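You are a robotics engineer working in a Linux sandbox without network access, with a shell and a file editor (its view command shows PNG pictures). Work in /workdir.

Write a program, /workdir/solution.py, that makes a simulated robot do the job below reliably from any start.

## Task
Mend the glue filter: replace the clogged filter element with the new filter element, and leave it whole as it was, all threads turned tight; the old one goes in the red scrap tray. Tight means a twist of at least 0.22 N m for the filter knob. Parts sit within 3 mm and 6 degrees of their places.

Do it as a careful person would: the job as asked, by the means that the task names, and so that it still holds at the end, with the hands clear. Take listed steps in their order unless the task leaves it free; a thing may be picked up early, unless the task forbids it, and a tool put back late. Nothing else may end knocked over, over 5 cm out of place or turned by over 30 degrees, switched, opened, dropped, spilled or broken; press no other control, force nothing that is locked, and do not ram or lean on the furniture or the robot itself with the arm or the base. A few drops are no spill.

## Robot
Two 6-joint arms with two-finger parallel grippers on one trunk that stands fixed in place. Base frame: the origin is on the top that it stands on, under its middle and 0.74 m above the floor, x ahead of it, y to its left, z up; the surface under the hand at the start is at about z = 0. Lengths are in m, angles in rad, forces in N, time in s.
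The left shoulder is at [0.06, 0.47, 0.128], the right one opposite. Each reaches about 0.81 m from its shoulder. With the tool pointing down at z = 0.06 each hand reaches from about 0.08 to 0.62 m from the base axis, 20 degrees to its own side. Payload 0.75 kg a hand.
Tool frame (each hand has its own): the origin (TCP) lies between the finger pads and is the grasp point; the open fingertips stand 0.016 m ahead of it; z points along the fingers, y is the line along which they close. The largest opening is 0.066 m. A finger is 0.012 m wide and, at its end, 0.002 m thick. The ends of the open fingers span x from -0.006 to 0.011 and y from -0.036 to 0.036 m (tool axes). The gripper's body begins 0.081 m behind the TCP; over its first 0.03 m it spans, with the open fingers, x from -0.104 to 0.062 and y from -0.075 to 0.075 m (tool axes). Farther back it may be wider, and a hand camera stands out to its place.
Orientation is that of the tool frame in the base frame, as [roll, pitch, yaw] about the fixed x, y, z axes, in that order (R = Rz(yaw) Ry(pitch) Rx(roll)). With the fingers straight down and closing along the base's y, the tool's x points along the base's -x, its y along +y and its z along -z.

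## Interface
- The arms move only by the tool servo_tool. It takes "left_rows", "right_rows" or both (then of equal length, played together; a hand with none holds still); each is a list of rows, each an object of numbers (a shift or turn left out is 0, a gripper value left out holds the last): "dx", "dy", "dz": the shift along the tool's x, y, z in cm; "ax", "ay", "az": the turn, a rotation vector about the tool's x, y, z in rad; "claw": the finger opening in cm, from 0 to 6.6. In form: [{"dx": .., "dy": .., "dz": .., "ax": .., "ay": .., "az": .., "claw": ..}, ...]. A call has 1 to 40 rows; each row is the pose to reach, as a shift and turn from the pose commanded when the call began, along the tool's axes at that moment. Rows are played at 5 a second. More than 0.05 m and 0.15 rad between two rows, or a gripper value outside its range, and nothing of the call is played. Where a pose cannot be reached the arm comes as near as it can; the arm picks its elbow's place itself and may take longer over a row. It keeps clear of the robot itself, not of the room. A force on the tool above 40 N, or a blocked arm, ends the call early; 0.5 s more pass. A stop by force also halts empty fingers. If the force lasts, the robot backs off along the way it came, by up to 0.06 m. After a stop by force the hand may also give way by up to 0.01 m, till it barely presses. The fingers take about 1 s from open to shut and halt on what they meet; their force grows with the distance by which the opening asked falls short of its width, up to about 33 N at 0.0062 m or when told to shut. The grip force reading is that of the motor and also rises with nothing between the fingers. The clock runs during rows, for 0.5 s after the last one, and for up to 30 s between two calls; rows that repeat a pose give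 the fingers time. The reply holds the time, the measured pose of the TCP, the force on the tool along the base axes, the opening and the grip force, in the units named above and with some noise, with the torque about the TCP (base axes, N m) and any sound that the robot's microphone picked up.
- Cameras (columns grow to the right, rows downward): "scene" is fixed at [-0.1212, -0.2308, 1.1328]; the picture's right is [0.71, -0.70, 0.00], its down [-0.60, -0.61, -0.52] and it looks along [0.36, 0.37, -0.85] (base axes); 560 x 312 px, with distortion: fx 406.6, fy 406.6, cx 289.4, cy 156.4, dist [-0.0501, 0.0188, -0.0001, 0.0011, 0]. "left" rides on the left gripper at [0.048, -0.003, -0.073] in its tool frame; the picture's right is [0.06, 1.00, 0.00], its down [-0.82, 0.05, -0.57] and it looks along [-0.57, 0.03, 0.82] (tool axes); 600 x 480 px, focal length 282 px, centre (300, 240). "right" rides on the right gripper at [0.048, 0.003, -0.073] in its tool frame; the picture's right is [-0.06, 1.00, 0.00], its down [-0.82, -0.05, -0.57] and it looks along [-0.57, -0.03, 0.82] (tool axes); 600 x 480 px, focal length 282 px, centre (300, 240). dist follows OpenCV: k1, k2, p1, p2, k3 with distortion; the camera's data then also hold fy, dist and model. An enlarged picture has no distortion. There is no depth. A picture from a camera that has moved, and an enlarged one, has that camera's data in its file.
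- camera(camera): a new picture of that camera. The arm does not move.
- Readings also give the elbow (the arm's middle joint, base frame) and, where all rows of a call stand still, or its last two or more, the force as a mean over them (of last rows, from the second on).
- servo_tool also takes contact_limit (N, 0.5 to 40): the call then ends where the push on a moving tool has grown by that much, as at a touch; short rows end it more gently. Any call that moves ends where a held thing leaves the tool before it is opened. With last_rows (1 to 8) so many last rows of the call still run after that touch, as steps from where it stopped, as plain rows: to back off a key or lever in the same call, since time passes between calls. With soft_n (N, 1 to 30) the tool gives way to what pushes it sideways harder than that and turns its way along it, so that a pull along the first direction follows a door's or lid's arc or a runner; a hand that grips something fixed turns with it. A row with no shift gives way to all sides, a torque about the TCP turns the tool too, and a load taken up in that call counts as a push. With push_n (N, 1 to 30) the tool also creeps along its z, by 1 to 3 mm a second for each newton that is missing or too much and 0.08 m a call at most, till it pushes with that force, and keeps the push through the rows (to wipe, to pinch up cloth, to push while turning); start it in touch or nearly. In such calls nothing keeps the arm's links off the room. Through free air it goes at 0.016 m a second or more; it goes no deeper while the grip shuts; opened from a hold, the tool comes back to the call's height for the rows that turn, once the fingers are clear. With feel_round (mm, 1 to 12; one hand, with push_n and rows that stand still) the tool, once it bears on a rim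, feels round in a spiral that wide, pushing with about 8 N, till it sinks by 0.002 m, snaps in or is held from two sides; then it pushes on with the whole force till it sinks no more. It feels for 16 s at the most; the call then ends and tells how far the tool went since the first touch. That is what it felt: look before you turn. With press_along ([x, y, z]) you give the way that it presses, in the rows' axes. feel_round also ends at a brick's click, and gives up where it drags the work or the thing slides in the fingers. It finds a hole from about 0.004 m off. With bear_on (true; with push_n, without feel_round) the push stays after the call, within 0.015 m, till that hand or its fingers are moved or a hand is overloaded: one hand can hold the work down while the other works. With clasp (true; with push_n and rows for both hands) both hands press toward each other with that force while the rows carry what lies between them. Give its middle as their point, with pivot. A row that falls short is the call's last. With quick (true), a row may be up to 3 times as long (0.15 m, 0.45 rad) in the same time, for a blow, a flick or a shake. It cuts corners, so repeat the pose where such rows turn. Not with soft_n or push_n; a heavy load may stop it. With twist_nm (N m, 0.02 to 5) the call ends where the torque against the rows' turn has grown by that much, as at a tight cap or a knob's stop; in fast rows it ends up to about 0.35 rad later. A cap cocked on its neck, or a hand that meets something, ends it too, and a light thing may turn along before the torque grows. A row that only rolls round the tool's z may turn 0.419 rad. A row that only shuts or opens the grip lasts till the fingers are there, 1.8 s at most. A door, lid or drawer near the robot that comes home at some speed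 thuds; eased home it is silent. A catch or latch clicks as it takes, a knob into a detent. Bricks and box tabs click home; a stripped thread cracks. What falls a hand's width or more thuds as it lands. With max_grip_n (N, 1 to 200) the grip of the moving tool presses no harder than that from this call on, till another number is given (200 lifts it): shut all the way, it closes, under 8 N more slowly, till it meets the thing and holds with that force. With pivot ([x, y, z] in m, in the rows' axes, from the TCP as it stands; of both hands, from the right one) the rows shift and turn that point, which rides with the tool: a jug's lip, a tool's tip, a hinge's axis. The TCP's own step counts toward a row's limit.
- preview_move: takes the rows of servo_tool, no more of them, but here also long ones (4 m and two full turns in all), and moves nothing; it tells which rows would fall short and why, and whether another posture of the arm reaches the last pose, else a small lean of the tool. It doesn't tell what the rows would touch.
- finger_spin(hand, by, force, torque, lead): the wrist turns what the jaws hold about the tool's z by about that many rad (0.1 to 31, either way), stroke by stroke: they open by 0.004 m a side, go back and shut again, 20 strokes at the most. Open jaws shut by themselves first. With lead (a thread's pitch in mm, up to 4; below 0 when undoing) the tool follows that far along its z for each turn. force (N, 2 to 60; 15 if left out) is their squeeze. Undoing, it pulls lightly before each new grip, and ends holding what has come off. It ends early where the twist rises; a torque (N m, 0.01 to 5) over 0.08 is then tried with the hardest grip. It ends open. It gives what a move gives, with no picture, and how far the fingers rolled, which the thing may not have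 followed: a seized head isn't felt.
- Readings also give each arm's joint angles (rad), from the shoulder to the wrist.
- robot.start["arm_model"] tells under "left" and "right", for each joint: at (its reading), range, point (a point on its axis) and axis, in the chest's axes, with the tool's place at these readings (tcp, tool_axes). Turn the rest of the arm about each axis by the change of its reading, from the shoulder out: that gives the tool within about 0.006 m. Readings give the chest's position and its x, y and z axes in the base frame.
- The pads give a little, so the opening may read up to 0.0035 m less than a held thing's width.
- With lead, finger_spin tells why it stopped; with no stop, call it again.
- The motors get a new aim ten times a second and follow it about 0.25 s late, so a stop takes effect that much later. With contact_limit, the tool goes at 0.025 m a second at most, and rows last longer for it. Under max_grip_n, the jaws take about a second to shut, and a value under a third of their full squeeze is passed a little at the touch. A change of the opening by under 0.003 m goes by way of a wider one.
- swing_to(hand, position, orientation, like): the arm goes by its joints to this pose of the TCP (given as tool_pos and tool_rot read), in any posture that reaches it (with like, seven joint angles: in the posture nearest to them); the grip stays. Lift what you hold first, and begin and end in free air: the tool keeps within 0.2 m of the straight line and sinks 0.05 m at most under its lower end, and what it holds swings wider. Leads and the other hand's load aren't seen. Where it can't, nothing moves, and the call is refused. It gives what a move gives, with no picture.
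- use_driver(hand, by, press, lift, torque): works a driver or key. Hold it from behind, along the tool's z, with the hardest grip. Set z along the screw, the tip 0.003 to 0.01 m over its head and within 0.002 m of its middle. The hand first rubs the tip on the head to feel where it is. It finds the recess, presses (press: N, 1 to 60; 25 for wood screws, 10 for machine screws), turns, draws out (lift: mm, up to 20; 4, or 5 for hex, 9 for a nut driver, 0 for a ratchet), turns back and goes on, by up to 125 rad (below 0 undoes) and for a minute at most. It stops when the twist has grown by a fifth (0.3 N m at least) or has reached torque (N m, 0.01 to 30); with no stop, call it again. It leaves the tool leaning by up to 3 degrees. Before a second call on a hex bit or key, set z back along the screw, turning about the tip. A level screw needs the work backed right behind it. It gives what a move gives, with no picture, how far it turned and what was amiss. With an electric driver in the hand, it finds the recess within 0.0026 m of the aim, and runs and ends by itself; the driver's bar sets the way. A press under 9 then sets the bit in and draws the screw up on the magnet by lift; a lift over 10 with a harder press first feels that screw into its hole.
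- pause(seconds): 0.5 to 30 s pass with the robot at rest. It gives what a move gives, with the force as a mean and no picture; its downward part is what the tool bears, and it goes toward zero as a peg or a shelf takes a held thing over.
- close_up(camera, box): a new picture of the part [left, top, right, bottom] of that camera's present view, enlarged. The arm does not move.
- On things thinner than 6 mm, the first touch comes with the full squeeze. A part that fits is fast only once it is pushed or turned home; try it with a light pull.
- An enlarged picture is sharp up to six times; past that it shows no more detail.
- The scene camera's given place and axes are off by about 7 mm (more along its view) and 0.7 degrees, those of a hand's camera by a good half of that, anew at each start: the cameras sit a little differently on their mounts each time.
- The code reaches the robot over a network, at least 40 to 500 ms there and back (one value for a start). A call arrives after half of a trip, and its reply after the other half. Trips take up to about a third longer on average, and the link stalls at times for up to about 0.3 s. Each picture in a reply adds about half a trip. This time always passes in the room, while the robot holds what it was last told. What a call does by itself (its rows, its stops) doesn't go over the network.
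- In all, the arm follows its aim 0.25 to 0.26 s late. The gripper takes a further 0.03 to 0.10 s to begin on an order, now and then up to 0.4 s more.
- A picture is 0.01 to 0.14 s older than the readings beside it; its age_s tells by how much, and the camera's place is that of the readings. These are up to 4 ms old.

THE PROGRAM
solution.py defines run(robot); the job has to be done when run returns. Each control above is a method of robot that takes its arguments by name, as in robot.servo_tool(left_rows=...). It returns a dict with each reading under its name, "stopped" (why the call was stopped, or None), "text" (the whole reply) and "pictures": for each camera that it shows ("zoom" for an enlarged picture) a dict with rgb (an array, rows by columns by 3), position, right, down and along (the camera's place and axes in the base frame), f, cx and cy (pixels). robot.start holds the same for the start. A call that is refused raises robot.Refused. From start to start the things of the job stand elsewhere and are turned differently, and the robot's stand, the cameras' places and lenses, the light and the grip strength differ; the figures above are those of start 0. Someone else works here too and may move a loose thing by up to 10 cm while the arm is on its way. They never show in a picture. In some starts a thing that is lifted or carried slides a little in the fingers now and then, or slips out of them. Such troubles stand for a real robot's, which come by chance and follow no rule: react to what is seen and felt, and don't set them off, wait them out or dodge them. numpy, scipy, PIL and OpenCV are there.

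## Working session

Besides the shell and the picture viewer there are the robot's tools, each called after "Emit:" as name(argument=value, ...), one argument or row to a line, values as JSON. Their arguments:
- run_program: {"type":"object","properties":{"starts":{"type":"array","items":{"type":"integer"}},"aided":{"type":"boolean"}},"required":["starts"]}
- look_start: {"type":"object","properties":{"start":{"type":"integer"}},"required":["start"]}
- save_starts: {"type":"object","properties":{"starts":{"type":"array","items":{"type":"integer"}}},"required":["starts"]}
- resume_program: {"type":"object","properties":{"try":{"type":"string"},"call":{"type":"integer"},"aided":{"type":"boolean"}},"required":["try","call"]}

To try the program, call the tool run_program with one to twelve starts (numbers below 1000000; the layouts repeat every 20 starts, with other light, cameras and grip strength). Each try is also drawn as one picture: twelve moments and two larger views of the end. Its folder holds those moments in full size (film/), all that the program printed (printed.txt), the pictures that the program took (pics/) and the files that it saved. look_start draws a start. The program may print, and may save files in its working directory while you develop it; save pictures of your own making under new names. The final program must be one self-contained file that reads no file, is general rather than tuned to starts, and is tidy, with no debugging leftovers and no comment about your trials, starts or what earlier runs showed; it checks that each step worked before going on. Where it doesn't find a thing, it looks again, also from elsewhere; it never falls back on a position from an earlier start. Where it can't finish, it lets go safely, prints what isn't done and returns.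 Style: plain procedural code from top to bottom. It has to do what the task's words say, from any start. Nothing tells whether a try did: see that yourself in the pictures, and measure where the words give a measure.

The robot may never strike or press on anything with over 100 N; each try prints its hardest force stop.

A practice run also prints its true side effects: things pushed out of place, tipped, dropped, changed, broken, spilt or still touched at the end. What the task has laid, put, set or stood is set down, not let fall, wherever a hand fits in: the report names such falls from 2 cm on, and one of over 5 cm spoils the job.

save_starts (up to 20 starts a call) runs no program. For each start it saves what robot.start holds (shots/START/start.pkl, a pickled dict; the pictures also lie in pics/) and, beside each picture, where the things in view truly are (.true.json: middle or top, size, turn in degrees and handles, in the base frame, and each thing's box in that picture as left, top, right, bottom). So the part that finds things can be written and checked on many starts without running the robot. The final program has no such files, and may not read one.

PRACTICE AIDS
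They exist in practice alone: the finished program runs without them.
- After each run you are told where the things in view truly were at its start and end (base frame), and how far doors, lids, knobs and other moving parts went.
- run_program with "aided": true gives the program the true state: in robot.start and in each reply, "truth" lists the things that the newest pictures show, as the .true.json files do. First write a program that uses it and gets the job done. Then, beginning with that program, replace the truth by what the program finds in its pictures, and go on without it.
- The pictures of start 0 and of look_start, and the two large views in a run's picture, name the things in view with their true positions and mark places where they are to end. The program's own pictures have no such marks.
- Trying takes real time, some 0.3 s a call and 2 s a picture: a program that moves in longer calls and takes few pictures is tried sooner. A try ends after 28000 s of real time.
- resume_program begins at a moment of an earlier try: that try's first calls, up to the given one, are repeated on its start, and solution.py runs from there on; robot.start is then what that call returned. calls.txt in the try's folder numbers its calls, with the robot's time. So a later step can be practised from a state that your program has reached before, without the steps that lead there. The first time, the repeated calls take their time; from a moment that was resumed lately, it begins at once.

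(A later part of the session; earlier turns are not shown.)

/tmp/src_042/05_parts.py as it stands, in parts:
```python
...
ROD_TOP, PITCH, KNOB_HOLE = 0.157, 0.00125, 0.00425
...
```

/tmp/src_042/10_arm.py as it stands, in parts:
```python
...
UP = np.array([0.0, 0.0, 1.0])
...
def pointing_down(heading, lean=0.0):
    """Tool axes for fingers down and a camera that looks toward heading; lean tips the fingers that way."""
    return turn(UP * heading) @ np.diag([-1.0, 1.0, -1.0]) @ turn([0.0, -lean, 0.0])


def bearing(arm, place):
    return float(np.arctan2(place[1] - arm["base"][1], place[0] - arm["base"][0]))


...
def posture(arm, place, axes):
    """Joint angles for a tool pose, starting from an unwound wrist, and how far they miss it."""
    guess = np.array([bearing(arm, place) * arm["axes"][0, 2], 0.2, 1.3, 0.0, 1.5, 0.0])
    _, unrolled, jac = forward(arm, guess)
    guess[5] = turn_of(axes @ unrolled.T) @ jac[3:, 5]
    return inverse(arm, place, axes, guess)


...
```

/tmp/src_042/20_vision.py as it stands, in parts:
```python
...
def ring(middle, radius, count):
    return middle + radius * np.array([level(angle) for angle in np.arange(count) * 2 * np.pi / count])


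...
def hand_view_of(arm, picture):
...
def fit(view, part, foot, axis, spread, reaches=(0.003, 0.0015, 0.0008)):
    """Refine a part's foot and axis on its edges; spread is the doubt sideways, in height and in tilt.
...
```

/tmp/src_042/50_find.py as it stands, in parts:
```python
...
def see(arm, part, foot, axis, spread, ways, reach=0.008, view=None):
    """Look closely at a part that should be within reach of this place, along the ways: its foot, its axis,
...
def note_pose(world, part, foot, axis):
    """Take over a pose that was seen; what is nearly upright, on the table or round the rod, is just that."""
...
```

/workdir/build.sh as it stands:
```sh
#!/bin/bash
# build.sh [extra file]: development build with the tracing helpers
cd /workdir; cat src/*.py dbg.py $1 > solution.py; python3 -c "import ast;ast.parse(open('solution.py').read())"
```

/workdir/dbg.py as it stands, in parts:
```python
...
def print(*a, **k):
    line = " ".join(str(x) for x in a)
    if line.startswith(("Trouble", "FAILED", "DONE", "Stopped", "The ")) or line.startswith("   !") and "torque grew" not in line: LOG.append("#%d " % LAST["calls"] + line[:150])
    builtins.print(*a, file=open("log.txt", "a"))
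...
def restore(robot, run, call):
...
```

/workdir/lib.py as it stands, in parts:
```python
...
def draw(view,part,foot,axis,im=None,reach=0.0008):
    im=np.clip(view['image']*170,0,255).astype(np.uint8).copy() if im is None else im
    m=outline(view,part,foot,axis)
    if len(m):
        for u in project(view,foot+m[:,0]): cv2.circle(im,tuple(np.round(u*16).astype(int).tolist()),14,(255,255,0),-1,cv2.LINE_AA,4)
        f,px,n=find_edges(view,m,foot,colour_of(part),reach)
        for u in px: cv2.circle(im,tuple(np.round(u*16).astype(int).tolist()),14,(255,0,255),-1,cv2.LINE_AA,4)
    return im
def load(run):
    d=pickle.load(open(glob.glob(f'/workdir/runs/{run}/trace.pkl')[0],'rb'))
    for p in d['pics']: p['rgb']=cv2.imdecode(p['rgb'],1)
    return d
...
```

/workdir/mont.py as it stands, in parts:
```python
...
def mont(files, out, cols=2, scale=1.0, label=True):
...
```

View /workdir/runs/042_start163/film.png

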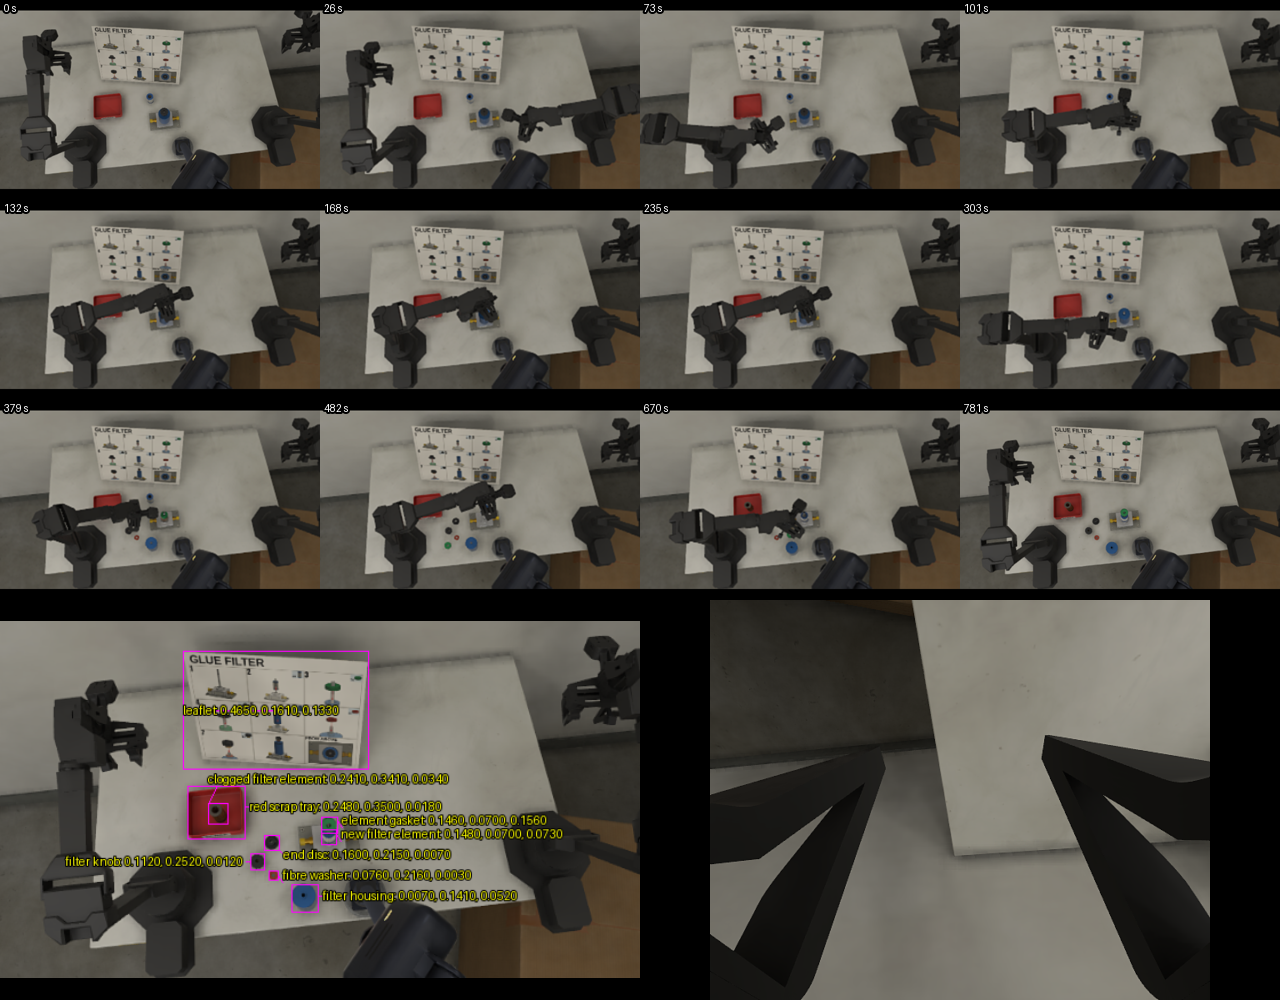

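```bash
cd /workdir; cp solution.py /tmp/final_042.py; ls runs/042_start163 runs/042_start163/pics | head -20; ls runs/042_start163/pics | wc -l; sed -n 195,335p runs/042_start163/calls.txt | cut -c1-170
```

```text
runs/042_start163:
calls.txt
film
film.png
pics
printed.txt
solution.py

runs/042_start163/pics:
000_left.json
000_left.png
000_right.json
000_right.png
000_scene.json
000_scene.png
003_zoom.json
003_zoom.png
004_zoom.json
004_zoom.png
010_right.json
178
195 474.6 s servo_tool
196 479.5 s servo_tool
197 479.9 s close_up
198 482.1 s servo_tool
199 484.6 s servo_tool
200 487.2 s servo_tool
201 487.5 s close_up
202 492.4 s servo_tool
203 494.8 s servo_tool
204 497.2 s servo_tool
205 499.6 s servo_tool
206 502.1 s servo_tool
207 504.6 s servo_tool
208 507.2 s servo_tool
209 507.5 s close_up
210 509.6 s servo_tool
211 510.9 s servo_tool
212 514.4 s servo_tool
213 514.7 s close_up
214 523.5 s servo_tool
215 523.8 s camera
216 527.2 s servo_tool
217 527.5 s close_up
218 530.4 s servo_tool
219 532.3 s servo_tool
220 532.6 s close_up
221 534.8 s servo_tool
222 540.6 s servo_tool
223 541.6 s swing_to
224 543.3 s servo_tool
225 546.6 s servo_tool
226 547.0 s camera
227 547.5 s close_up
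228 551.9 s servo_tool
229 552.2 s close_up
230 557.8 s servo_tool
231 558.2 s camera
232 562.2 s servo_tool
233 562.5 s close_up
234 565.3 s servo_tool
235 567.8 s servo_tool
236 570.2 s servo_tool
237 572.6 s servo_tool
238 575.0 s servo_tool
239 577.5 s servo_tool
240 579.9 s servo_tool
241 582.4 s servo_tool
242 584.0 s servo_tool
243 585.1 s swing_to
244 586.9 s servo_tool
245 587.9 s swing_to
246 589.6 s servo_tool
247 590.7 s swing_to
248 594.6 s servo_tool
249 598.4 s servo_tool
250 598.8 s camera
251 599.3 s close_up
252 603.3 s servo_tool
253 603.6 s close_up
254 613.9 s servo_tool
255 614.4 s camera
256 618.1 s servo_tool
257 618.5 s close_up
258 622.9 s servo_tool
259 628.2 s servo_tool
260 628.5 s camera
261 629.0 s close_up
262 632.9 s servo_tool
263 633.3 s close_up
264 638.9 s servo_tool
265 639.2 s camera
266 643.2 s servo_tool
267 643.5 s close_up
268 645.4 s servo_tool
269 646.4 s swing_to
270 648.0 s servo_tool
271 649.0 s swing_to
272 650.6 s servo_tool
273 651.6 s swing_to
274 655.7 s servo_tool
275 659.4 s servo_tool
276 659.7 s camera
277 660.2 s close_up
278 664.1 s servo_tool
279 664.4 s close_up
280 670.1 s servo_tool
281 670.5 s camera
282 674.6 s servo_tool
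283 674.9 s close_up
284 677.5 s servo_tool
285 680.0 s servo_tool
286 682.5 s servo_tool
287 685.0 s servo_tool
288 687.5 s servo_tool
289 689.9 s servo_tool
290 692.3 s servo_tool
291 694.3 s servo_tool
292 695.4 s swing_to
293 697.3 s servo_tool
294 698.4 s swing_to
295 700.3 s servo_tool
296 701.4 s swing_to
297 703.5 s servo_tool
298 704.5 s swing_to
299 708.4 s servo_tool
300 712.3 s servo_tool
301 712.6 s camera
302 713.1 s close_up
303 717.1 s servo_tool
304 717.4 s close_up
305 722.6 s servo_tool
306 722.9 s camera
307 725.5 s servo_tool
308 725.9 s camera
309 729.4 s servo_tool
310 729.8 s close_up
311 732.4 s servo_tool
312 734.9 s servo_tool
313 737.1 s servo_tool
314 738.1 s swing_to
315 740.6 s servo_tool
316 743.0 s servo_tool
317 745.0 s servo_tool
318 746.1 s swing_to
319 748.5 s servo_tool
320 750.3 s servo_tool
321 750.7 s close_up
322 753.0 s servo_tool
323 757.5 s servo_tool
324 758.9 s servo_tool
325 761.3 s servo_tool
326 763.9 s servo_tool
327 764.2 s close_up
328 768.1 s servo_tool
329 768.4 s close_up
330 771.9 s servo_tool
331 772.2 s close_up
332 774.7 s servo_tool
333 781.2 s servo_tool
```

```bash
cd /workdir; ./build.sh; cat t_pic2.py; cat t_tail.py; cat mont.py | head -30
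```

```text
from lib import *
import builtins, sys; print=builtins.print
ims=[]
for spec in sys.argv[1:]:
    run,calls=spec.split(':'); d=load(run); arms={s:dict(a) for s,a in d['arms'].items()}
    for p in d['pics']:
        if str(p.get('call')) in calls.split(','):
            v=revive(arms[p['side']],p); im=show(v)
            if 'found' in p and p['found'][2]>0: im=draw(v,dict(PARTS[p['part']],name=p['part']),*p['found'][:2])
            cv2.putText(im,"%s #%s"%(run,p.get('call','')),(5,20),0,0.7,(255,255,0),2); ims.append(im)
mont(ims,'v/a.png',3,0.8); print(len(ims))
from lib import *
import builtins, sys; print=builtins.print
d=pickle.load(open('runs/%s/trace.pkl'%sys.argv[1],'rb'))
for e in d['trace'][-int(sys.argv[2]):]:
    if e['tag']=='play': print(e['side'],e['t'],'q',np.round(e['q'],2),'aim',np.round(e['aim'],2),'p',np.round(e['pose'][0],3),'z',np.round(e['pose'][1][:,2],2),e['F'],e['stopped'])
import sys
from PIL import Image, ImageDraw
def mont(files, out, cols=2, scale=1.0, label=True):
    ims=[Image.open(f).convert('RGB') if isinstance(f,str) else Image.fromarray(f) for f in files]
    ims=[i.resize((int(i.width*scale),int(i.height*scale)),Image.LANCZOS) for i in ims]
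    w=max(i.width for i in ims);h=max(i.height for i in ims)
    rows=(len(ims)+cols-1)//cols
    M=Image.new('RGB',(w*cols,h*rows))
    for k,i in enumerate(ims):
        M.paste(i,((k%cols)*w,(k//cols)*h))
        if label and isinstance(files[k],str): ImageDraw.Draw(M).text(((k%cols)*w+3,(k//cols)*h+3),files[k][-32:],fill=(255,255,0))
    M.save(out)
if __name__=='__main__':
    mont(sys.argv[4:],sys.argv[1],int(sys.argv[2]),float(sys.argv[3]))
```

Emit:
run_program(
  starts=[163],
  aided=true,
)

```text
start 163: the program ran to its end; ended at 373 s after 155 calls; force stops 0; side effects: none; picture: runs/043_start163/film.png
truly, at the start (base frame, m): new filter element middle [0.263, 0.131, 0.03], turned -152.0 degrees; filter housing middle [0.148, 0.07, 0.087], turned -90.0 degrees; filter knob middle [0.148, 0.07, 0.155], turned -90.0 degrees; red scrap tray top [0.248, 0.35, 0.004], turned -90.0 degrees; red scrap tray middle [0.248, 0.35, 0.018], turned -90.0 degrees; leaflet middle [0.465, 0.161, 0.133], turned -100.0 degrees
truly, at the end (base frame, m): new filter element middle [0.263, 0.131, 0.03], turned -152.0 degrees; element gasket middle [0.148, 0.07, 0.107], turned -90.0 degrees; end disc middle [0.148, 0.07, 0.118], turned -90.0 degrees; filter housing middle [-0.003, 0.205, 0.027], turned -166.0 degrees; fibre washer middle [0.077, 0.214, 0.003], turned -123.0 degrees; filter knob middle [0.113, 0.251, 0.012], turned -155.0 degrees; clogged filter element middle [0.148, 0.07, 0.073], turned -90.0 degrees; red scrap tray top [0.248, 0.35, 0.004], turned -90.0 degrees; red scrap tray middle [0.248, 0.35, 0.018], turned -90.0 degrees; leaflet middle [0.465, 0.161, 0.133], turned -100.0 degrees
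#135    ! left 325.0 None ["left hand out of reach, approached as far as the arm can: row 9 (row 9: the arm would meet the robot's body; short by 0.003 m a
#136 Trouble: the left arm did not get through (out of reach)
#137    ! left 330.0 None ["left hand out of reach, approached as far as the arm can: row 7 (row 7: the arm would meet the robot's body; short by 0.005 m a
#138 Trouble: the left arm did not get through (out of reach)
#139    ! left 334.6 None ["left hand out of reach, approached as far as the arm can: row 6 (row 6: the arm would meet the robot's body; short by 0.003 m a
#140 Trouble: the left arm did not get through (out of reach)
#141    ! left 339.2 None ["left hand out of reach, approached as far as the arm can: row 6 (row 6: the arm would meet the robot's body; short by 0.003 m a
#142 Trouble: the left arm did not get through (out of reach)
#143    ! left 343.9 None ["left hand out of reach, approached as far as the arm can: row 6 (row 6: the arm would meet the robot's body; short by 0.004 m a
#144 Trouble: the left arm did not get through (out of reach)
#145    ! left 348.4 None ["left hand out of reach, approached as far as the arm can: row 6 (row 6: the arm would meet the robot's body; short by 0.004 m a
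#146 Trouble: the left arm did not get through (out of reach)
#147    ! left 353.3 None ["left hand out of reach, approached as far as the arm can: row 6 (row 6: the arm would meet the robot's body; short by 0.009 m a
#148 Trouble: the left arm did not get through (out of reach)
#148 Stopped, as it went wrong too often with the housing. Not done: taking off the housing, taking off the disc, taking off the gasket, putting the old el
#149    ! left 358.1 None ["left hand out of reach, approached as far as the arm can: row 6 (row 6: the arm would meet the robot's body; short by 0.007 m a
#151    ! left 360.3 None ["left hand out of reach, approached as far as the arm can: row 1 (row 1: the arm would meet the robot's body; short by 0.006 m a
#153    ! left 362.5 None ['heard: thud']
```

```bash
cd /workdir; tail -n 75 runs/043_start163/log.txt | cut -c1-330 | head -50; python3 t_tail.py 043_start163 16 | cut -c1-230
```

```text
twisted left t 207.0 p [140.   69.2 176.9] tilt [-0.07 -0.05] w 34.7 g 32.8 F [-0.6, 2.1, -5.4] M [0.16, 0.04, -0.01] 
   regrip left t 214.4 miss [-0.2  0.2  1.2] deg [0.  0.1 0. ] F [0.1, 0.2, -0.4]
twisted left t 220.5 p [139.9  69.5 178.6] tilt [-0.05  0.06] w 33.8 g 32.6 F [0.1, 3.8, -4.6] M [0.05, -0.01, -0.05] 
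rise 0.2 left t 222.6 p [139.9  69.4 178.8] tilt [-0.02  0.23] w 33.8 g 32.8 F [-0.6, 0.1, -13.4] M [-0.3, -0.05, 0.02] 
   regrip left t 229.9 miss [ 0.6 -0.2  1.6] deg [ 0.3 -0.1 -0. ] F [0.2, 1.0, -0.2]
twisted left t 236.2 p [140.   68.9 181. ] tilt [-0.03  0.23] w 34.2 g 33.1 F [0.1, -1.2, 0.1] M [0.12, -0.03, -0.01] 
rise 3.0 left t 238.2 p [140.5  68.4 184. ] tilt [0.18 0.08] w 34.2 g 33.2 F [-0.1, -3.3, 1.6] M [0.11, 0.04, 0.0] 
  see #103 knob held foot [140.9  69.3 150.4] moved [ 0.4 -0.1 -3.3] tilt [-0.3 -0.1] share 1.00 TRUE [0.148, 0.07, 0.163] foot [0.151, 0.176] tilt 3
  hold [-0.9 -0.1 33.5] [0.1 0.1]
lifted left t 240.8 p [140.9  68.  198. ] tilt [0.18 0.08] w 34.2 g 32.9 F [-1.4, 1.1, -2.6] M [-0.09, -0.01, 0.0] 
  see #107 knob held foot [109.8 219.1 118.5] moved [ 0.2 -1.3 -1. ] tilt [0.1 0.2] share 1.00 TRUE [0.117, 0.22, 0.132] foot [0.12, 0.144] tilt 2
  hold [-2.2 -0.2 34.5] [0.1 0.3]
  bare 981 981 0
   brought down left t 258.0 miss [ 0.5 -0.2  0. ] deg [-0.1  0.   0.2] F [-1.2, 2.0, -1.0]
  see #112 knob on table foot [105.5 250.6  -0.4] moved [ 0.8  1.2 -0.4] tilt [-0.  0.] share 1.00 TRUE [0.113, 0.251, 0.012] foot [0.0, 0.023] tilt 0
== taking off the knob: call 112
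  see #114 washer on rod foot [140.5  70.  139.1] moved [-0.   0.6  0.1] tilt [-0.  0.] share 1.00 TRUE [0.148, 0.07, 0.141] foot [0.139, 0.144] tilt 0
   hover left t 267.2 miss [ 1.8  0.2 33.1] deg [ 0.1 -0.1  0.1] F [1.2, 0.0, -0.6]
   down left t 271.4 miss [ 0.1  0.5 -0.5] deg [ 0.1 -0.1  0. ] F [0.5, -1.2, -1.3]
   settled left t 271.4 miss [ 0.1  0.5 -0.5] deg [ 0.1 -0.1  0. ] F [0.5, -1.2, -1.3]
grip left t 273.0 p [141.1  67.1 155.4] tilt [0.06 0.07] w 22.7 g 19.5 F [-0.3, 1.7, -0.1] M [0.0, 0.05, 0.03] 
  see #117 washer held foot [140.7  69.7 139.3] moved [0.1 0.3 0.3] tilt [-0.   0.3] share 0.96 TRUE [0.148, 0.07, 0.141] foot [0.139, 0.144] tilt 0
  hold [ 2.7  0.1 16.1] [0.4 0.1]
lifted left t 276.0 p [141.2  67.  182.7] tilt [0.18 0.1 ] w 22.7 g 18.6 F [-0.8, 0.4, -0.9] M [-0.01, 0.0, -0.01] 
  see #120 washer held foot [ 58.6 184.5 119.1] moved [-0.1 -0.8 -1.7] tilt [-0.4  1.4] share 0.82 TRUE [0.066, 0.186, 0.123] foot [0.12, 0.126] tilt 1
  hold [ 1.9  0.3 17.8] [ 1.5 -0.6]
  bare 697 697 0
   brought down left t 288.2 miss [ 1.2 -1.1 -0.4] deg [ 0.1  0.1 -0.2] F [0.7, -1.6, 1.3]
  see #125 washer on table foot [ 69.3 213.5   0.5] moved [-0.1  0.9  0.5] tilt [0. 0.] share 0.98 TRUE [0.077, 0.214, 0.003] foot [0.0, 0.005] tilt 0
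== taking off the washer: call 125
  see #127 housing on rod foot [140.   69.4  35.1] moved [-0.5  0.   0.1] tilt [0.3 0.1] share 0.70 TRUE [0.148, 0.07, 0.087] foot [0.035, 0.139] tilt 0
   hover left t 297.3 miss [  0.6  -1.1 103. ] deg [ 0.1 -0.1  0.2] F [1.0, -2.3, 2.0]
   down left t 304.1 miss [ 0.3 -0.5  0.1] deg [ 0.2 -0.   0. ] F [0.8, -0.1, -0.6]
   settled left t 304.1 miss [ 0.3 -0.5  0.1] deg [ 0.2 -0.   0. ] F [0.8, -0.1, -0.6]
grip left t 305.9 p [141.4  66.   88.9] tilt [0.02 0.16] w 52.5 g 33.0 F [0.4, -0.6, -1.1] M [0.05, 0.01, 0.0] 
  see #130 housing held foot [140.8  69.4  35.4] moved [ 0.1 -0.   0.4] tilt [-0.1  0. ] share 0.54 TRUE [0.148, 0.07, 0.087] foot [0.035, 0.139] tilt 0
  hold [ 3.3  0.  53.5] [ 0.2 -0. ]
lifted left t 311.5 p [142.1  64.3 219. ] tilt [-0.    0.29] w 52.5 g 32.9 F [1.1, -4.5, 1.6] M [0.07, 0.0, 0.03] 
  see #133 housing held foot [ 17.4 118.8 112.1] moved [ 0.4  5.7 -6.8] tilt [0.6 1.3] share 0.15 TRUE [0.024, 0.112, 0.154] foot [0.094, 0.213] tilt 19
  see #134 housing held foot [ 17.4  55.2 137.8] moved [  4.7 -22.4  -4.4] tilt [ 1.1 48.4] share 0.36 TRUE [0.024, 0.112, 0.154] foot [0.094, 0.213] tilt 19
  see #134 housing held foot [ 19.9  70.1 119.2] moved [  6.9 -10.1 -17.9] tilt [-1.7 35.9] share 0.96 TRUE [0.024, 0.112, 0.154] foot [0.094, 0.213] tilt 19
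  see #134 housing held foot [ 20.1  70.2 118.4] moved [  6.6 -13.1 -14.1] tilt [-1.8 35.7] share 0.95 TRUE [0.024, 0.112, 0.154] foot [0.094, 0.213] tilt 19
  see #134 housing held foot [ 20.6  70.9 117.7] moved [  6.7 -16.4 -10.7] tilt [-2.1 35.1] share 0.96 TRUE [0.024, 0.112, 0.154] foot [0.094, 0.213] tilt 19
  see #134 housing held foot [ 20.5  71.5 117.2] moved [  6.1 -20.2  -7.8] tilt [-2.1 34.7] share 0.96 TRUE [0.024, 0.112, 0.154] foot [0.094, 0.213] tilt 19
  see #134 housing held foot [ 14.5  93.4 105.3] moved [ -0.6  -3.3 -17. ] tilt [ 2.1 19.4] share 0.96 TRUE [0.024, 0.112, 0.154] foot [0.094, 0.213] tilt 19
  see #134 housing held foot [ 14.4  94.1 105.1] moved [ -1.3  -7.8 -15.2] tilt [ 2.2 19. ] share 0.94 TRUE [0.024, 0.112, 0.154] foot [0.094, 0.213] tilt 19
  see #134 housing held foot [ 14.4  94.7 104.9] moved [ -1.9 -12.8 -14.2] tilt [ 2.1 18.6] share 0.94 TRUE [0.024, 0.112, 0.154] foot [0.094, 0.213] tilt 19
  see #134 housing held foot [ 14.7  95.3 104.8] moved [ -2.3 -17.8 -14. ] tilt [ 1.9 18.2] share 0.94 TRUE [0.024, 0.112, 0.154] foot [0.094, 0.213] tilt 19
  see #134 housing held foot [ 17.6 118.6 100.7] moved [ -0.1   0.  -18.7] tilt [ 0.  -1.1] share 0.45 TRUE [0.024, 0.112, 0.154] foot [0.094, 0.213] tilt 19
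  see #134 housing held foot [ 20.6 119.8  95.5] moved [  2.2  -4.2 -25.3] tilt [ -3.4 -13.3] share 0.41 TRUE [0.024, 0.112, 0.154] foot [0.094, 0.213] tilt 19
left 316.9 q [1.69 0.03 1.72 0.   1.36 0.07] aim [1.69 0.01 1.7  0.   1.36 0.07] p [0.017 0.109 0.172] z [ 0.    0.01 -1.  ] [-0.4, 1.6, -4.2] None
left 325.0 q [1.74 0.16 1.53 0.   1.76 0.06] aim [1.74 0.14 1.53 0.   1.76 0.07] p [0.004 0.139 0.19 ] z [ 0.06  0.34 -0.94] [-0.5, -1.5, 0.3] None
left 330.0 q [1.74 0.15 1.53 0.   1.77 0.07] aim [1.74 0.14 1.53 0.   1.76 0.07] p [0.002 0.141 0.193] z [ 0.06  0.34 -0.94] [-0.1, -0.6, 1.0] None
left 334.6 q [1.74 0.16 1.53 0.   1.76 0.07] aim [1.74 0.14 1.53 0.   1.76 0.07] p [0.003 0.141 0.191] z [ 0.06  0.34 -0.94] [-0.5, -1.1, 0.3] None
left 339.2 q [1.74 0.16 1.53 0.   1.76 0.07] aim [1.74 0.14 1.53 0.   1.76 0.07] p [0.003 0.14  0.192] z [ 0.06  0.34 -0.94] [-0.6, -0.9, 0.8] None
left 343.9 q [1.74 0.16 1.53 0.   1.77 0.07] aim [1.74 0.14 1.53 0.   1.76 0.07] p [0.002 0.14  0.192] z [ 0.06  0.34 -0.94] [-0.4, -0.8, 0.5] None
left 348.4 q [1.74 0.16 1.53 0.   1.77 0.07] aim [1.74 0.14 1.53 0.   1.76 0.07] p [0.002 0.14  0.192] z [ 0.06  0.34 -0.94] [-0.5, -0.8, 0.4] None
left 353.3 q [1.75 0.15 1.52 0.01 1.78 0.08] aim [1.74 0.14 1.53 0.   1.76 0.07] p [0.001 0.141 0.196] z [ 0.06  0.34 -0.94] [-0.8, -1.2, 0.1] None
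left 358.1 q [1.74 0.16 1.52 0.   1.78 0.07] aim [1.74 0.14 1.53 0.   1.76 0.07] p [0.002 0.14  0.194] z [ 0.06  0.35 -0.94] [-0.1, -1.1, 0.8] None
left 360.3 q [1.74 0.16 1.53 0.   1.77 0.07] aim [1.74 0.27 1.78 0.   1.39 0.08] p [0.002 0.139 0.192] z [ 0.06  0.34 -0.94] [-0.6, -1.9, 0.0] None
left 362.5 q [1.74 0.16 1.53 0.   1.77 0.07] aim [1.74 0.14 1.52 0.   1.77 0.07] p [0.002 0.139 0.192] z [ 0.06  0.34 -0.94] [0.0, -1.2, 0.0] None
left 365.7 q [1.74 0.16 1.31 0.   1.99 0.07] aim [1.74 0.14 1.3  0.   1.99 0.08] p [0.002 0.14  0.259] z [ 0.06  0.35 -0.94] [-0.1, 0.5, -1.8] None
left 373.2 q [-0.   -0.44  1.81  0.01  1.73  0.07] aim [-0.01 -0.45  1.8   0.01  1.73  0.07] p [0.281 0.469 0.285] z [ 0.01  0.   -1.  ] [0.8, -0.5, -1.6] None
```

```bash
cd /workdir; grep -l "meet the robot" runs/*/log.txt | head -40; grep -h "meet the robot" runs/0[0-3]*/log.txt runs/04[01]*/log.txt | cut -c1-250 | head -20; cat lib.py | head -60; cat t_plan.py | head -40
```

```text
runs/043_start163/log.txt
import glob
exec("".join(open(f).read() for f in sorted(glob.glob('/workdir/src/*.py')))+open('/workdir/dbg.py').read())
from mont import mont
class Fake:
    def __init__(s,i): s.start=pickle.load(open(f'/workdir/shots/{i}/start.pkl','rb'))
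def draw(view,part,foot,axis,im=None,reach=0.0008):
    im=np.clip(view['image']*170,0,255).astype(np.uint8).copy() if im is None else im
    m=outline(view,part,foot,axis)
    if len(m):
        for u in project(view,foot+m[:,0]): cv2.circle(im,tuple(np.round(u*16).astype(int).tolist()),14,(255,255,0),-1,cv2.LINE_AA,4)
        f,px,n=find_edges(view,m,foot,colour_of(part),reach)
        for u in px: cv2.circle(im,tuple(np.round(u*16).astype(int).tolist()),14,(255,0,255),-1,cv2.LINE_AA,4)
    return im
def load(run):
    d=pickle.load(open(glob.glob(f'/workdir/runs/{run}/trace.pkl')[0],'rb'))
    for p in d['pics']: p['rgb']=cv2.imdecode(p['rgb'],1)
    return d
def arms_of(run):
    F=Fake(0); n=int(run.split('start')[1]); import json
    if not os.path.exists(f'/workdir/shots/{n}'): return load(run)['arms']
    F=Fake(n); return {s:make_arm(F,s) for s in ('left','right')}
def revive(a,p,cal=None):
    a['reply']={}; a['q']=p['q']; a['opening']=p['opening']; a['cal']=(p['cal'] if cal is None else cal).copy(); return hand_view_of(a,p)
def show(v): return np.clip(v['image']*170,0,255).astype(np.uint8).copy()
def dots(im,px,col,r=14):
    for u in px: cv2.circle(im,tuple(np.round(np.clip(u,-99,999)*16).astype(int).tolist()),r,col,-1,cv2.LINE_AA,4)

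def choose_grip(w,p,g):
    c,a,x=best_grip(w,p,g)
    if a is None: raise RuntimeError("no arm can take it")
    return a,x
from lib import *
import builtins, copy, sys; print=builtins.print
class R0:
    start={}
def world_of(run,call): return restore(R0(),run,call)
STEP=[0]
def follow(arm,path,claw=None,free=True,**o):
    P=np.array([arm['q']]+list(path)); STEP[0]=max(STEP[0],np.abs(np.diff(P,axis=0)).max())
    if np.abs(np.diff(P,axis=0)).max()>0.3 and VERB: print(np.round(P,2))
    arm['q']=path[-1]; arm['stopped']=None
    if claw is not None: arm['opening']=claw
    return True
VERB=True
import lib; lib.follow=follow
if __name__=='__main__':
    w=world_of('026_start10',123); h=w['parts']['housing']
    print(np.round(w['arms'][0]['range'],2))
    h.update(foot=np.array([0.404,0.32,0.027]),axis=unit(np.array([-0.82,-0.57,0])),state='on table')
    arm,axes=choose_grip(w,h,None)
    travel(arm,w,*way_in(h,axes),gape(h)); move(arm,grip_place(h,axes),axes); note_hold(arm,h,h['foot'],h['axis'])
    move(arm,tool_pose(arm)[0]+0.06*UP); print(arm['q'],arm['held']['axis'])
    spot,heading=free_spot(arm,w); print(spot,heading,bearing(arm,spot))
    for z in (0,0.12): print(posture(arm,*carrying(arm,spot+z*UP+0.03*level(heading)*(z>0),heading)))
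    travel(arm, w, *carrying(arm, np.r_[spot[:2], CRUISE] + 0.03 * level(heading), heading))
```

```bash
cd /workdir/runs/042_start163/pics; ls | grep png | tail -32 | tr '\n' ' '; python3 /workdir/mont.py /workdir/v/a.png 4 0.62 $(ls *.png | tail -32 | head -16);  python3 /workdir/mont.py /workdir/v/b.png 4 0.62 $(ls *.png | tail -16)
```

```text
258_zoom.png 261_zoom.png 268_left.png 269_zoom.png 271_zoom.png 273_left.png 275_zoom.png 294_left.png 295_zoom.png 297_zoom.png 299_left.png 301_zoom.png 304_left.png 305_zoom.png 308_zoom.png 310_left.png 312_zoom.png 321_left.png 322_zoom.png 324_zoom.png 327_left.png 329_zoom.png 348_left.png 349_zoom.png 351_zoom.png 353_left.png 355_left.png 357_zoom.png 369_zoom.png 375_zoom.png 377_zoom.png 379_zoom.png 
```

View /workdir/v/a.png

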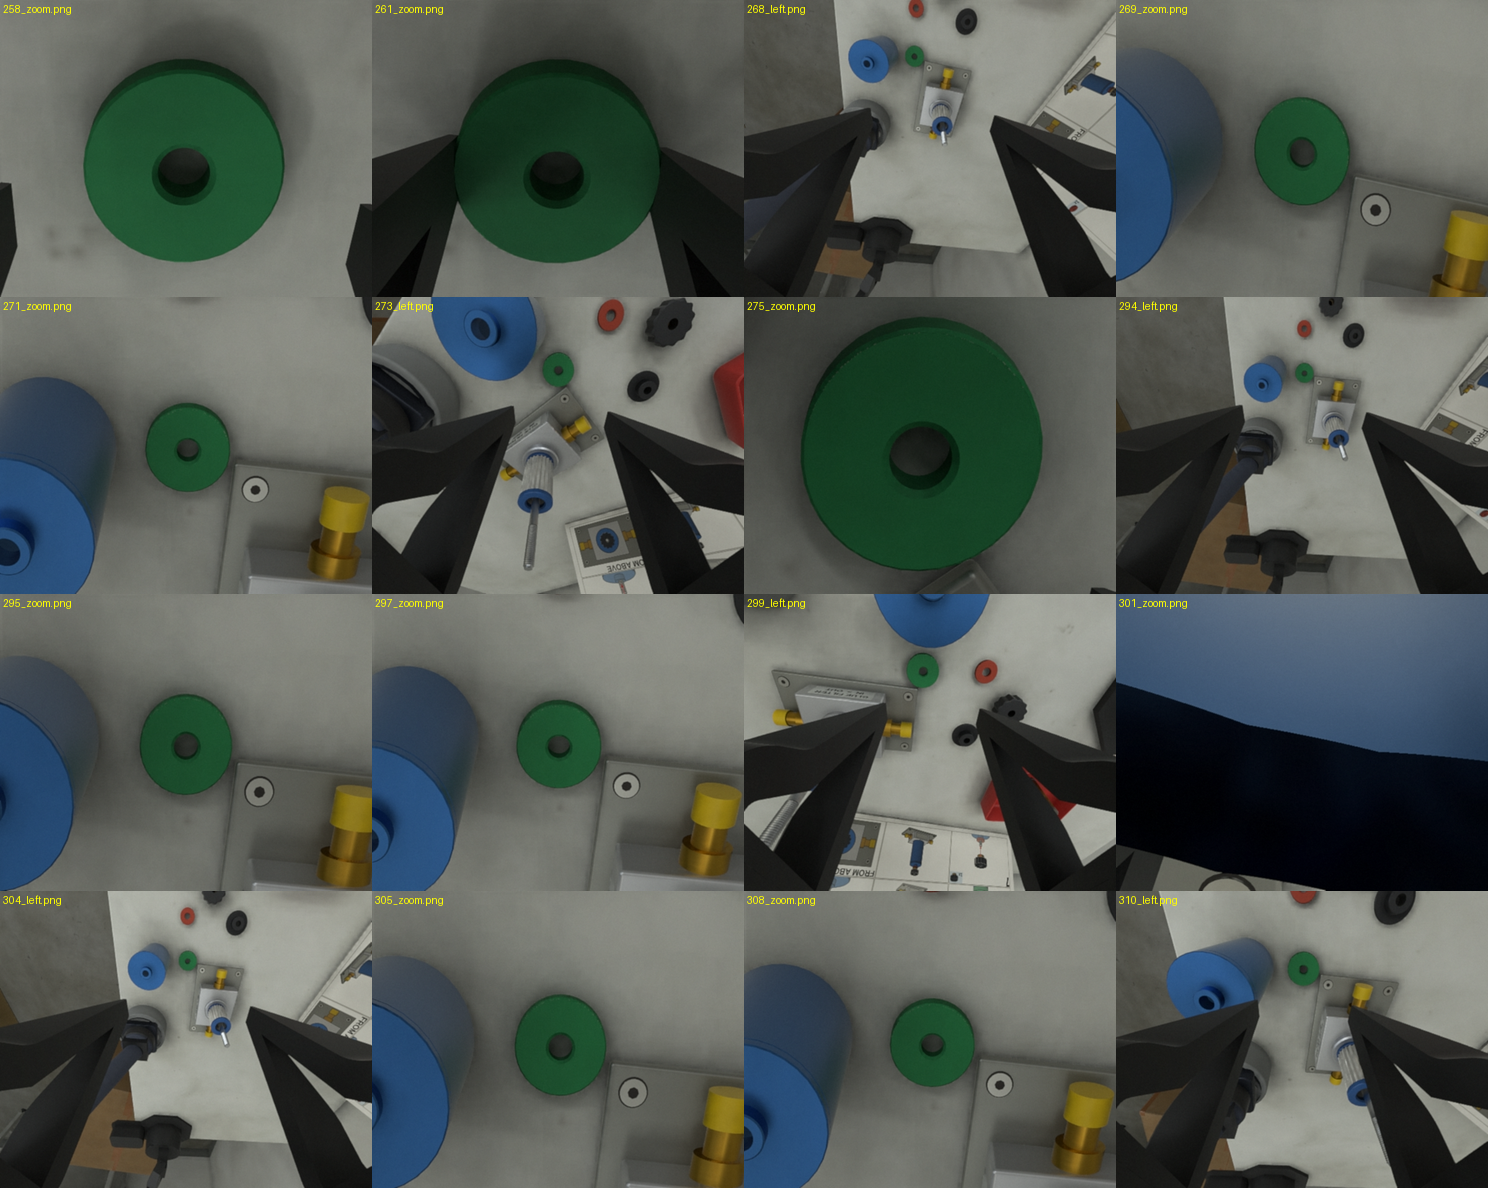

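View /workdir/v/b.png

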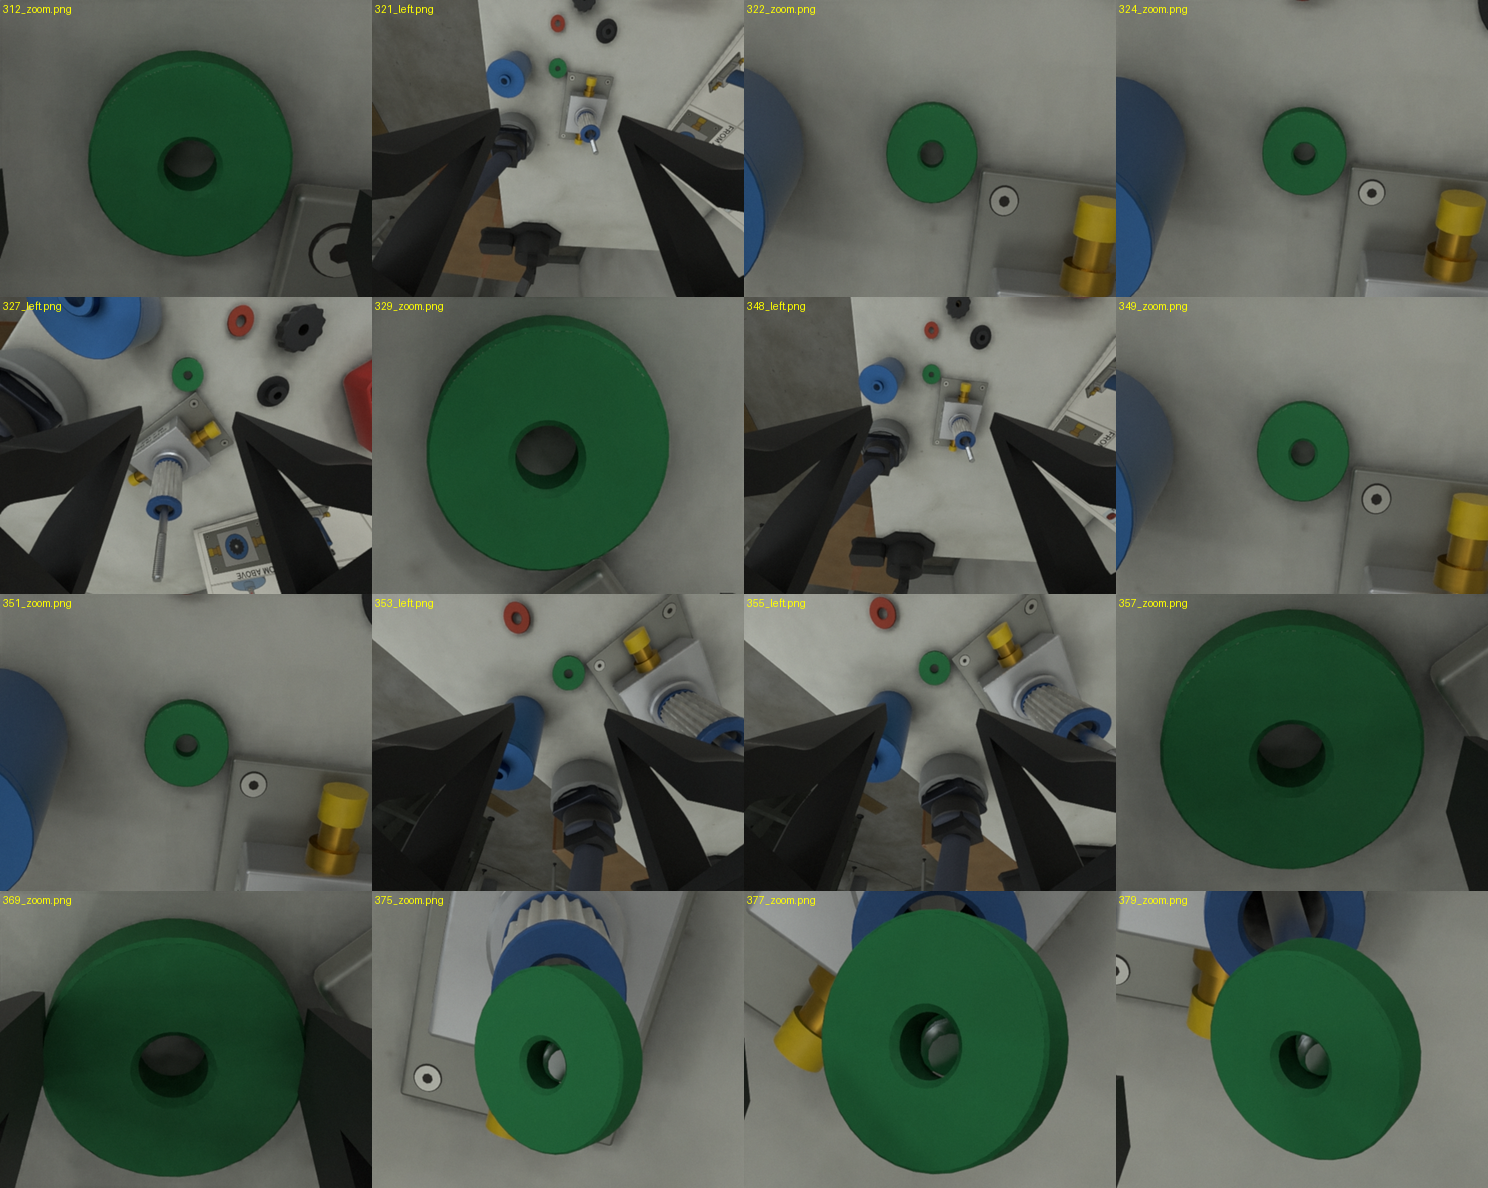

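```bash
cd /workdir; cat > t_clean.py <<'E'
from lib import *
import builtins, json, sys; print=builtins.print
from PIL import Image
class R0: start={}
def pic(run,name):
    d=json.load(open(f'runs/{run}/pics/{name}.json')); d['rgb']=np.array(Image.open(f'runs/{run}/pics/{name}.png').convert('RGB')); 
    for k in ('position','right','down','along'): d[k]=np.array(d[k])
    return d
if __name__=='__main__':
    w=restore(R0(),'043_start163',125); arm=w['arms'][0]; part=w['parts']['gasket']; site=w['site']
    print(json.load(open('runs/042_start163/pics/375_zoom.json')))
    V=[]
    for n,op in (('375_zoom',0.066),('377_zoom',0.05),('379_zoom',0.05)):
        arm['opening']=op; arm['reply']={}; arm['q']=posture(arm,site+0.2*UP,pointing_down(bearing(arm,site)))[0]
        V.append(hand_view_of(arm,pic('042_start163',n)))
    reach=(ROD_TOP-part['seat'])/2+0.002
    f=see(arm,part,site+(ROD_TOP+part['seat'])/2*UP,UP,(0.001,0.003,0.02),[UP],reach,V[0]); print(f,site); ims=[draw(V[0],part,*f[:2])]
    note_pose(w,part,*f[:2]); print(part['foot'],part['axis'],part['state'])
    for v in V[1:]:
        f=see(arm,part,part['foot'],part['axis'],(0.005,0.005,0.1),np.eye(3)[:2],view=v); print(f); ims.append(draw(v,part,*f[:2])); note_pose(w,part,*f[:2]); print(part['foot'],part['axis'],part['state'])
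    for v in V:
        out=[]
        for ax in [UP]+list(ring(np.cos(0.35)*UP,np.sin(0.35),8)):
            f=fit(v,part,site+0.156*UP-ax*0.004,ax,(0.003,0.005,0.15),(0.008,0.004,0.002,0.001)); out.append((round(f[2],2),np.round((f[0]+f[1]*0.004-site)*1000,1).tolist(),np.round(f[1],2).tolist()))
        print(sorted(out)[::-1][:5])
    mont(ims,'v/a.png',3,0.8)
E
python3 t_clean.py
```

```text
{'position': [0.1243, 0.1084, 0.2979], 'right': [0.9475, 0.3194, -0.0154], 'down': [0.263, -0.7508, 0.6059], 'along': [0.182, -0.5782, -0.7954], 'f': 1197.1, 'cx': 276.6, 'cy': 649.9, 'age_s': 0.029}
(array([0.139 , 0.0686, 0.1508]), array([-0.0105,  0.0059,  0.9999]), np.float64(0.7323943661971831)) [0.1405 0.0694 0.    ]
[0.1405 0.0694 0.1508] [0. 0. 1.] on rod
(array([0.1389, 0.0696, 0.1533]), array([-0.166 ,  0.1333,  0.9771]), np.float64(0.971830985915493))
[0.1389 0.0696 0.1533] [-0.166   0.1333  0.9771] on rod
(array([0.1389, 0.0694, 0.153 ]), array([-0.2406,  0.1475,  0.9594]), np.float64(0.323943661971831))
[0.1389 0.0694 0.153 ] [-0.2406  0.1475  0.9594] on rod
[(np.float64(1.0), [-1.7, -0.3, 156.1], [-0.58, -0.04, 0.81]), (np.float64(1.0), [-1.9, 0.4, 158.2], [-0.56, -0.03, 0.83]), (np.float64(0.86), [-0.5, -0.0, 154.9], [0.4, 0.49, 0.77]), (np.float64(0.85), [-0.4, -0.3, 153.9], [0.39, 0.5, 0.77]), (np.float64(0.82), [-2.3, 1.5, 160.6], [-0.01, 0.24, 0.97])]
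[(np.float64(1.0), [-1.9, -0.1, 156.0], [-0.58, -0.04, 0.81]), (np.float64(1.0), [-1.9, -0.1, 155.9], [-0.58, -0.04, 0.81]), (np.float64(0.99), [-2.3, 0.9, 157.7], [-0.14, 0.16, 0.98]), (np.float64(0.97), [-1.9, -0.0, 156.0], [-0.58, -0.05, 0.82]), (np.float64(0.96), [-2.1, 0.7, 157.0], [-0.14, 0.16, 0.98])]
[(np.float64(1.0), [-2.1, 0.2, 156.1], [-0.58, -0.04, 0.81]), (np.float64(1.0), [-2.3, 0.5, 156.6], [-0.58, -0.04, 0.82]), (np.float64(0.82), [-3.4, 2.4, 159.1], [-0.17, 0.44, 0.88]), (np.float64(0.75), [-2.5, 1.2, 157.6], [0.01, 0.6, 0.8]), (np.float64(0.72), [-2.7, 0.8, 157.8], [-0.13, 0.16, 0.98])]
```

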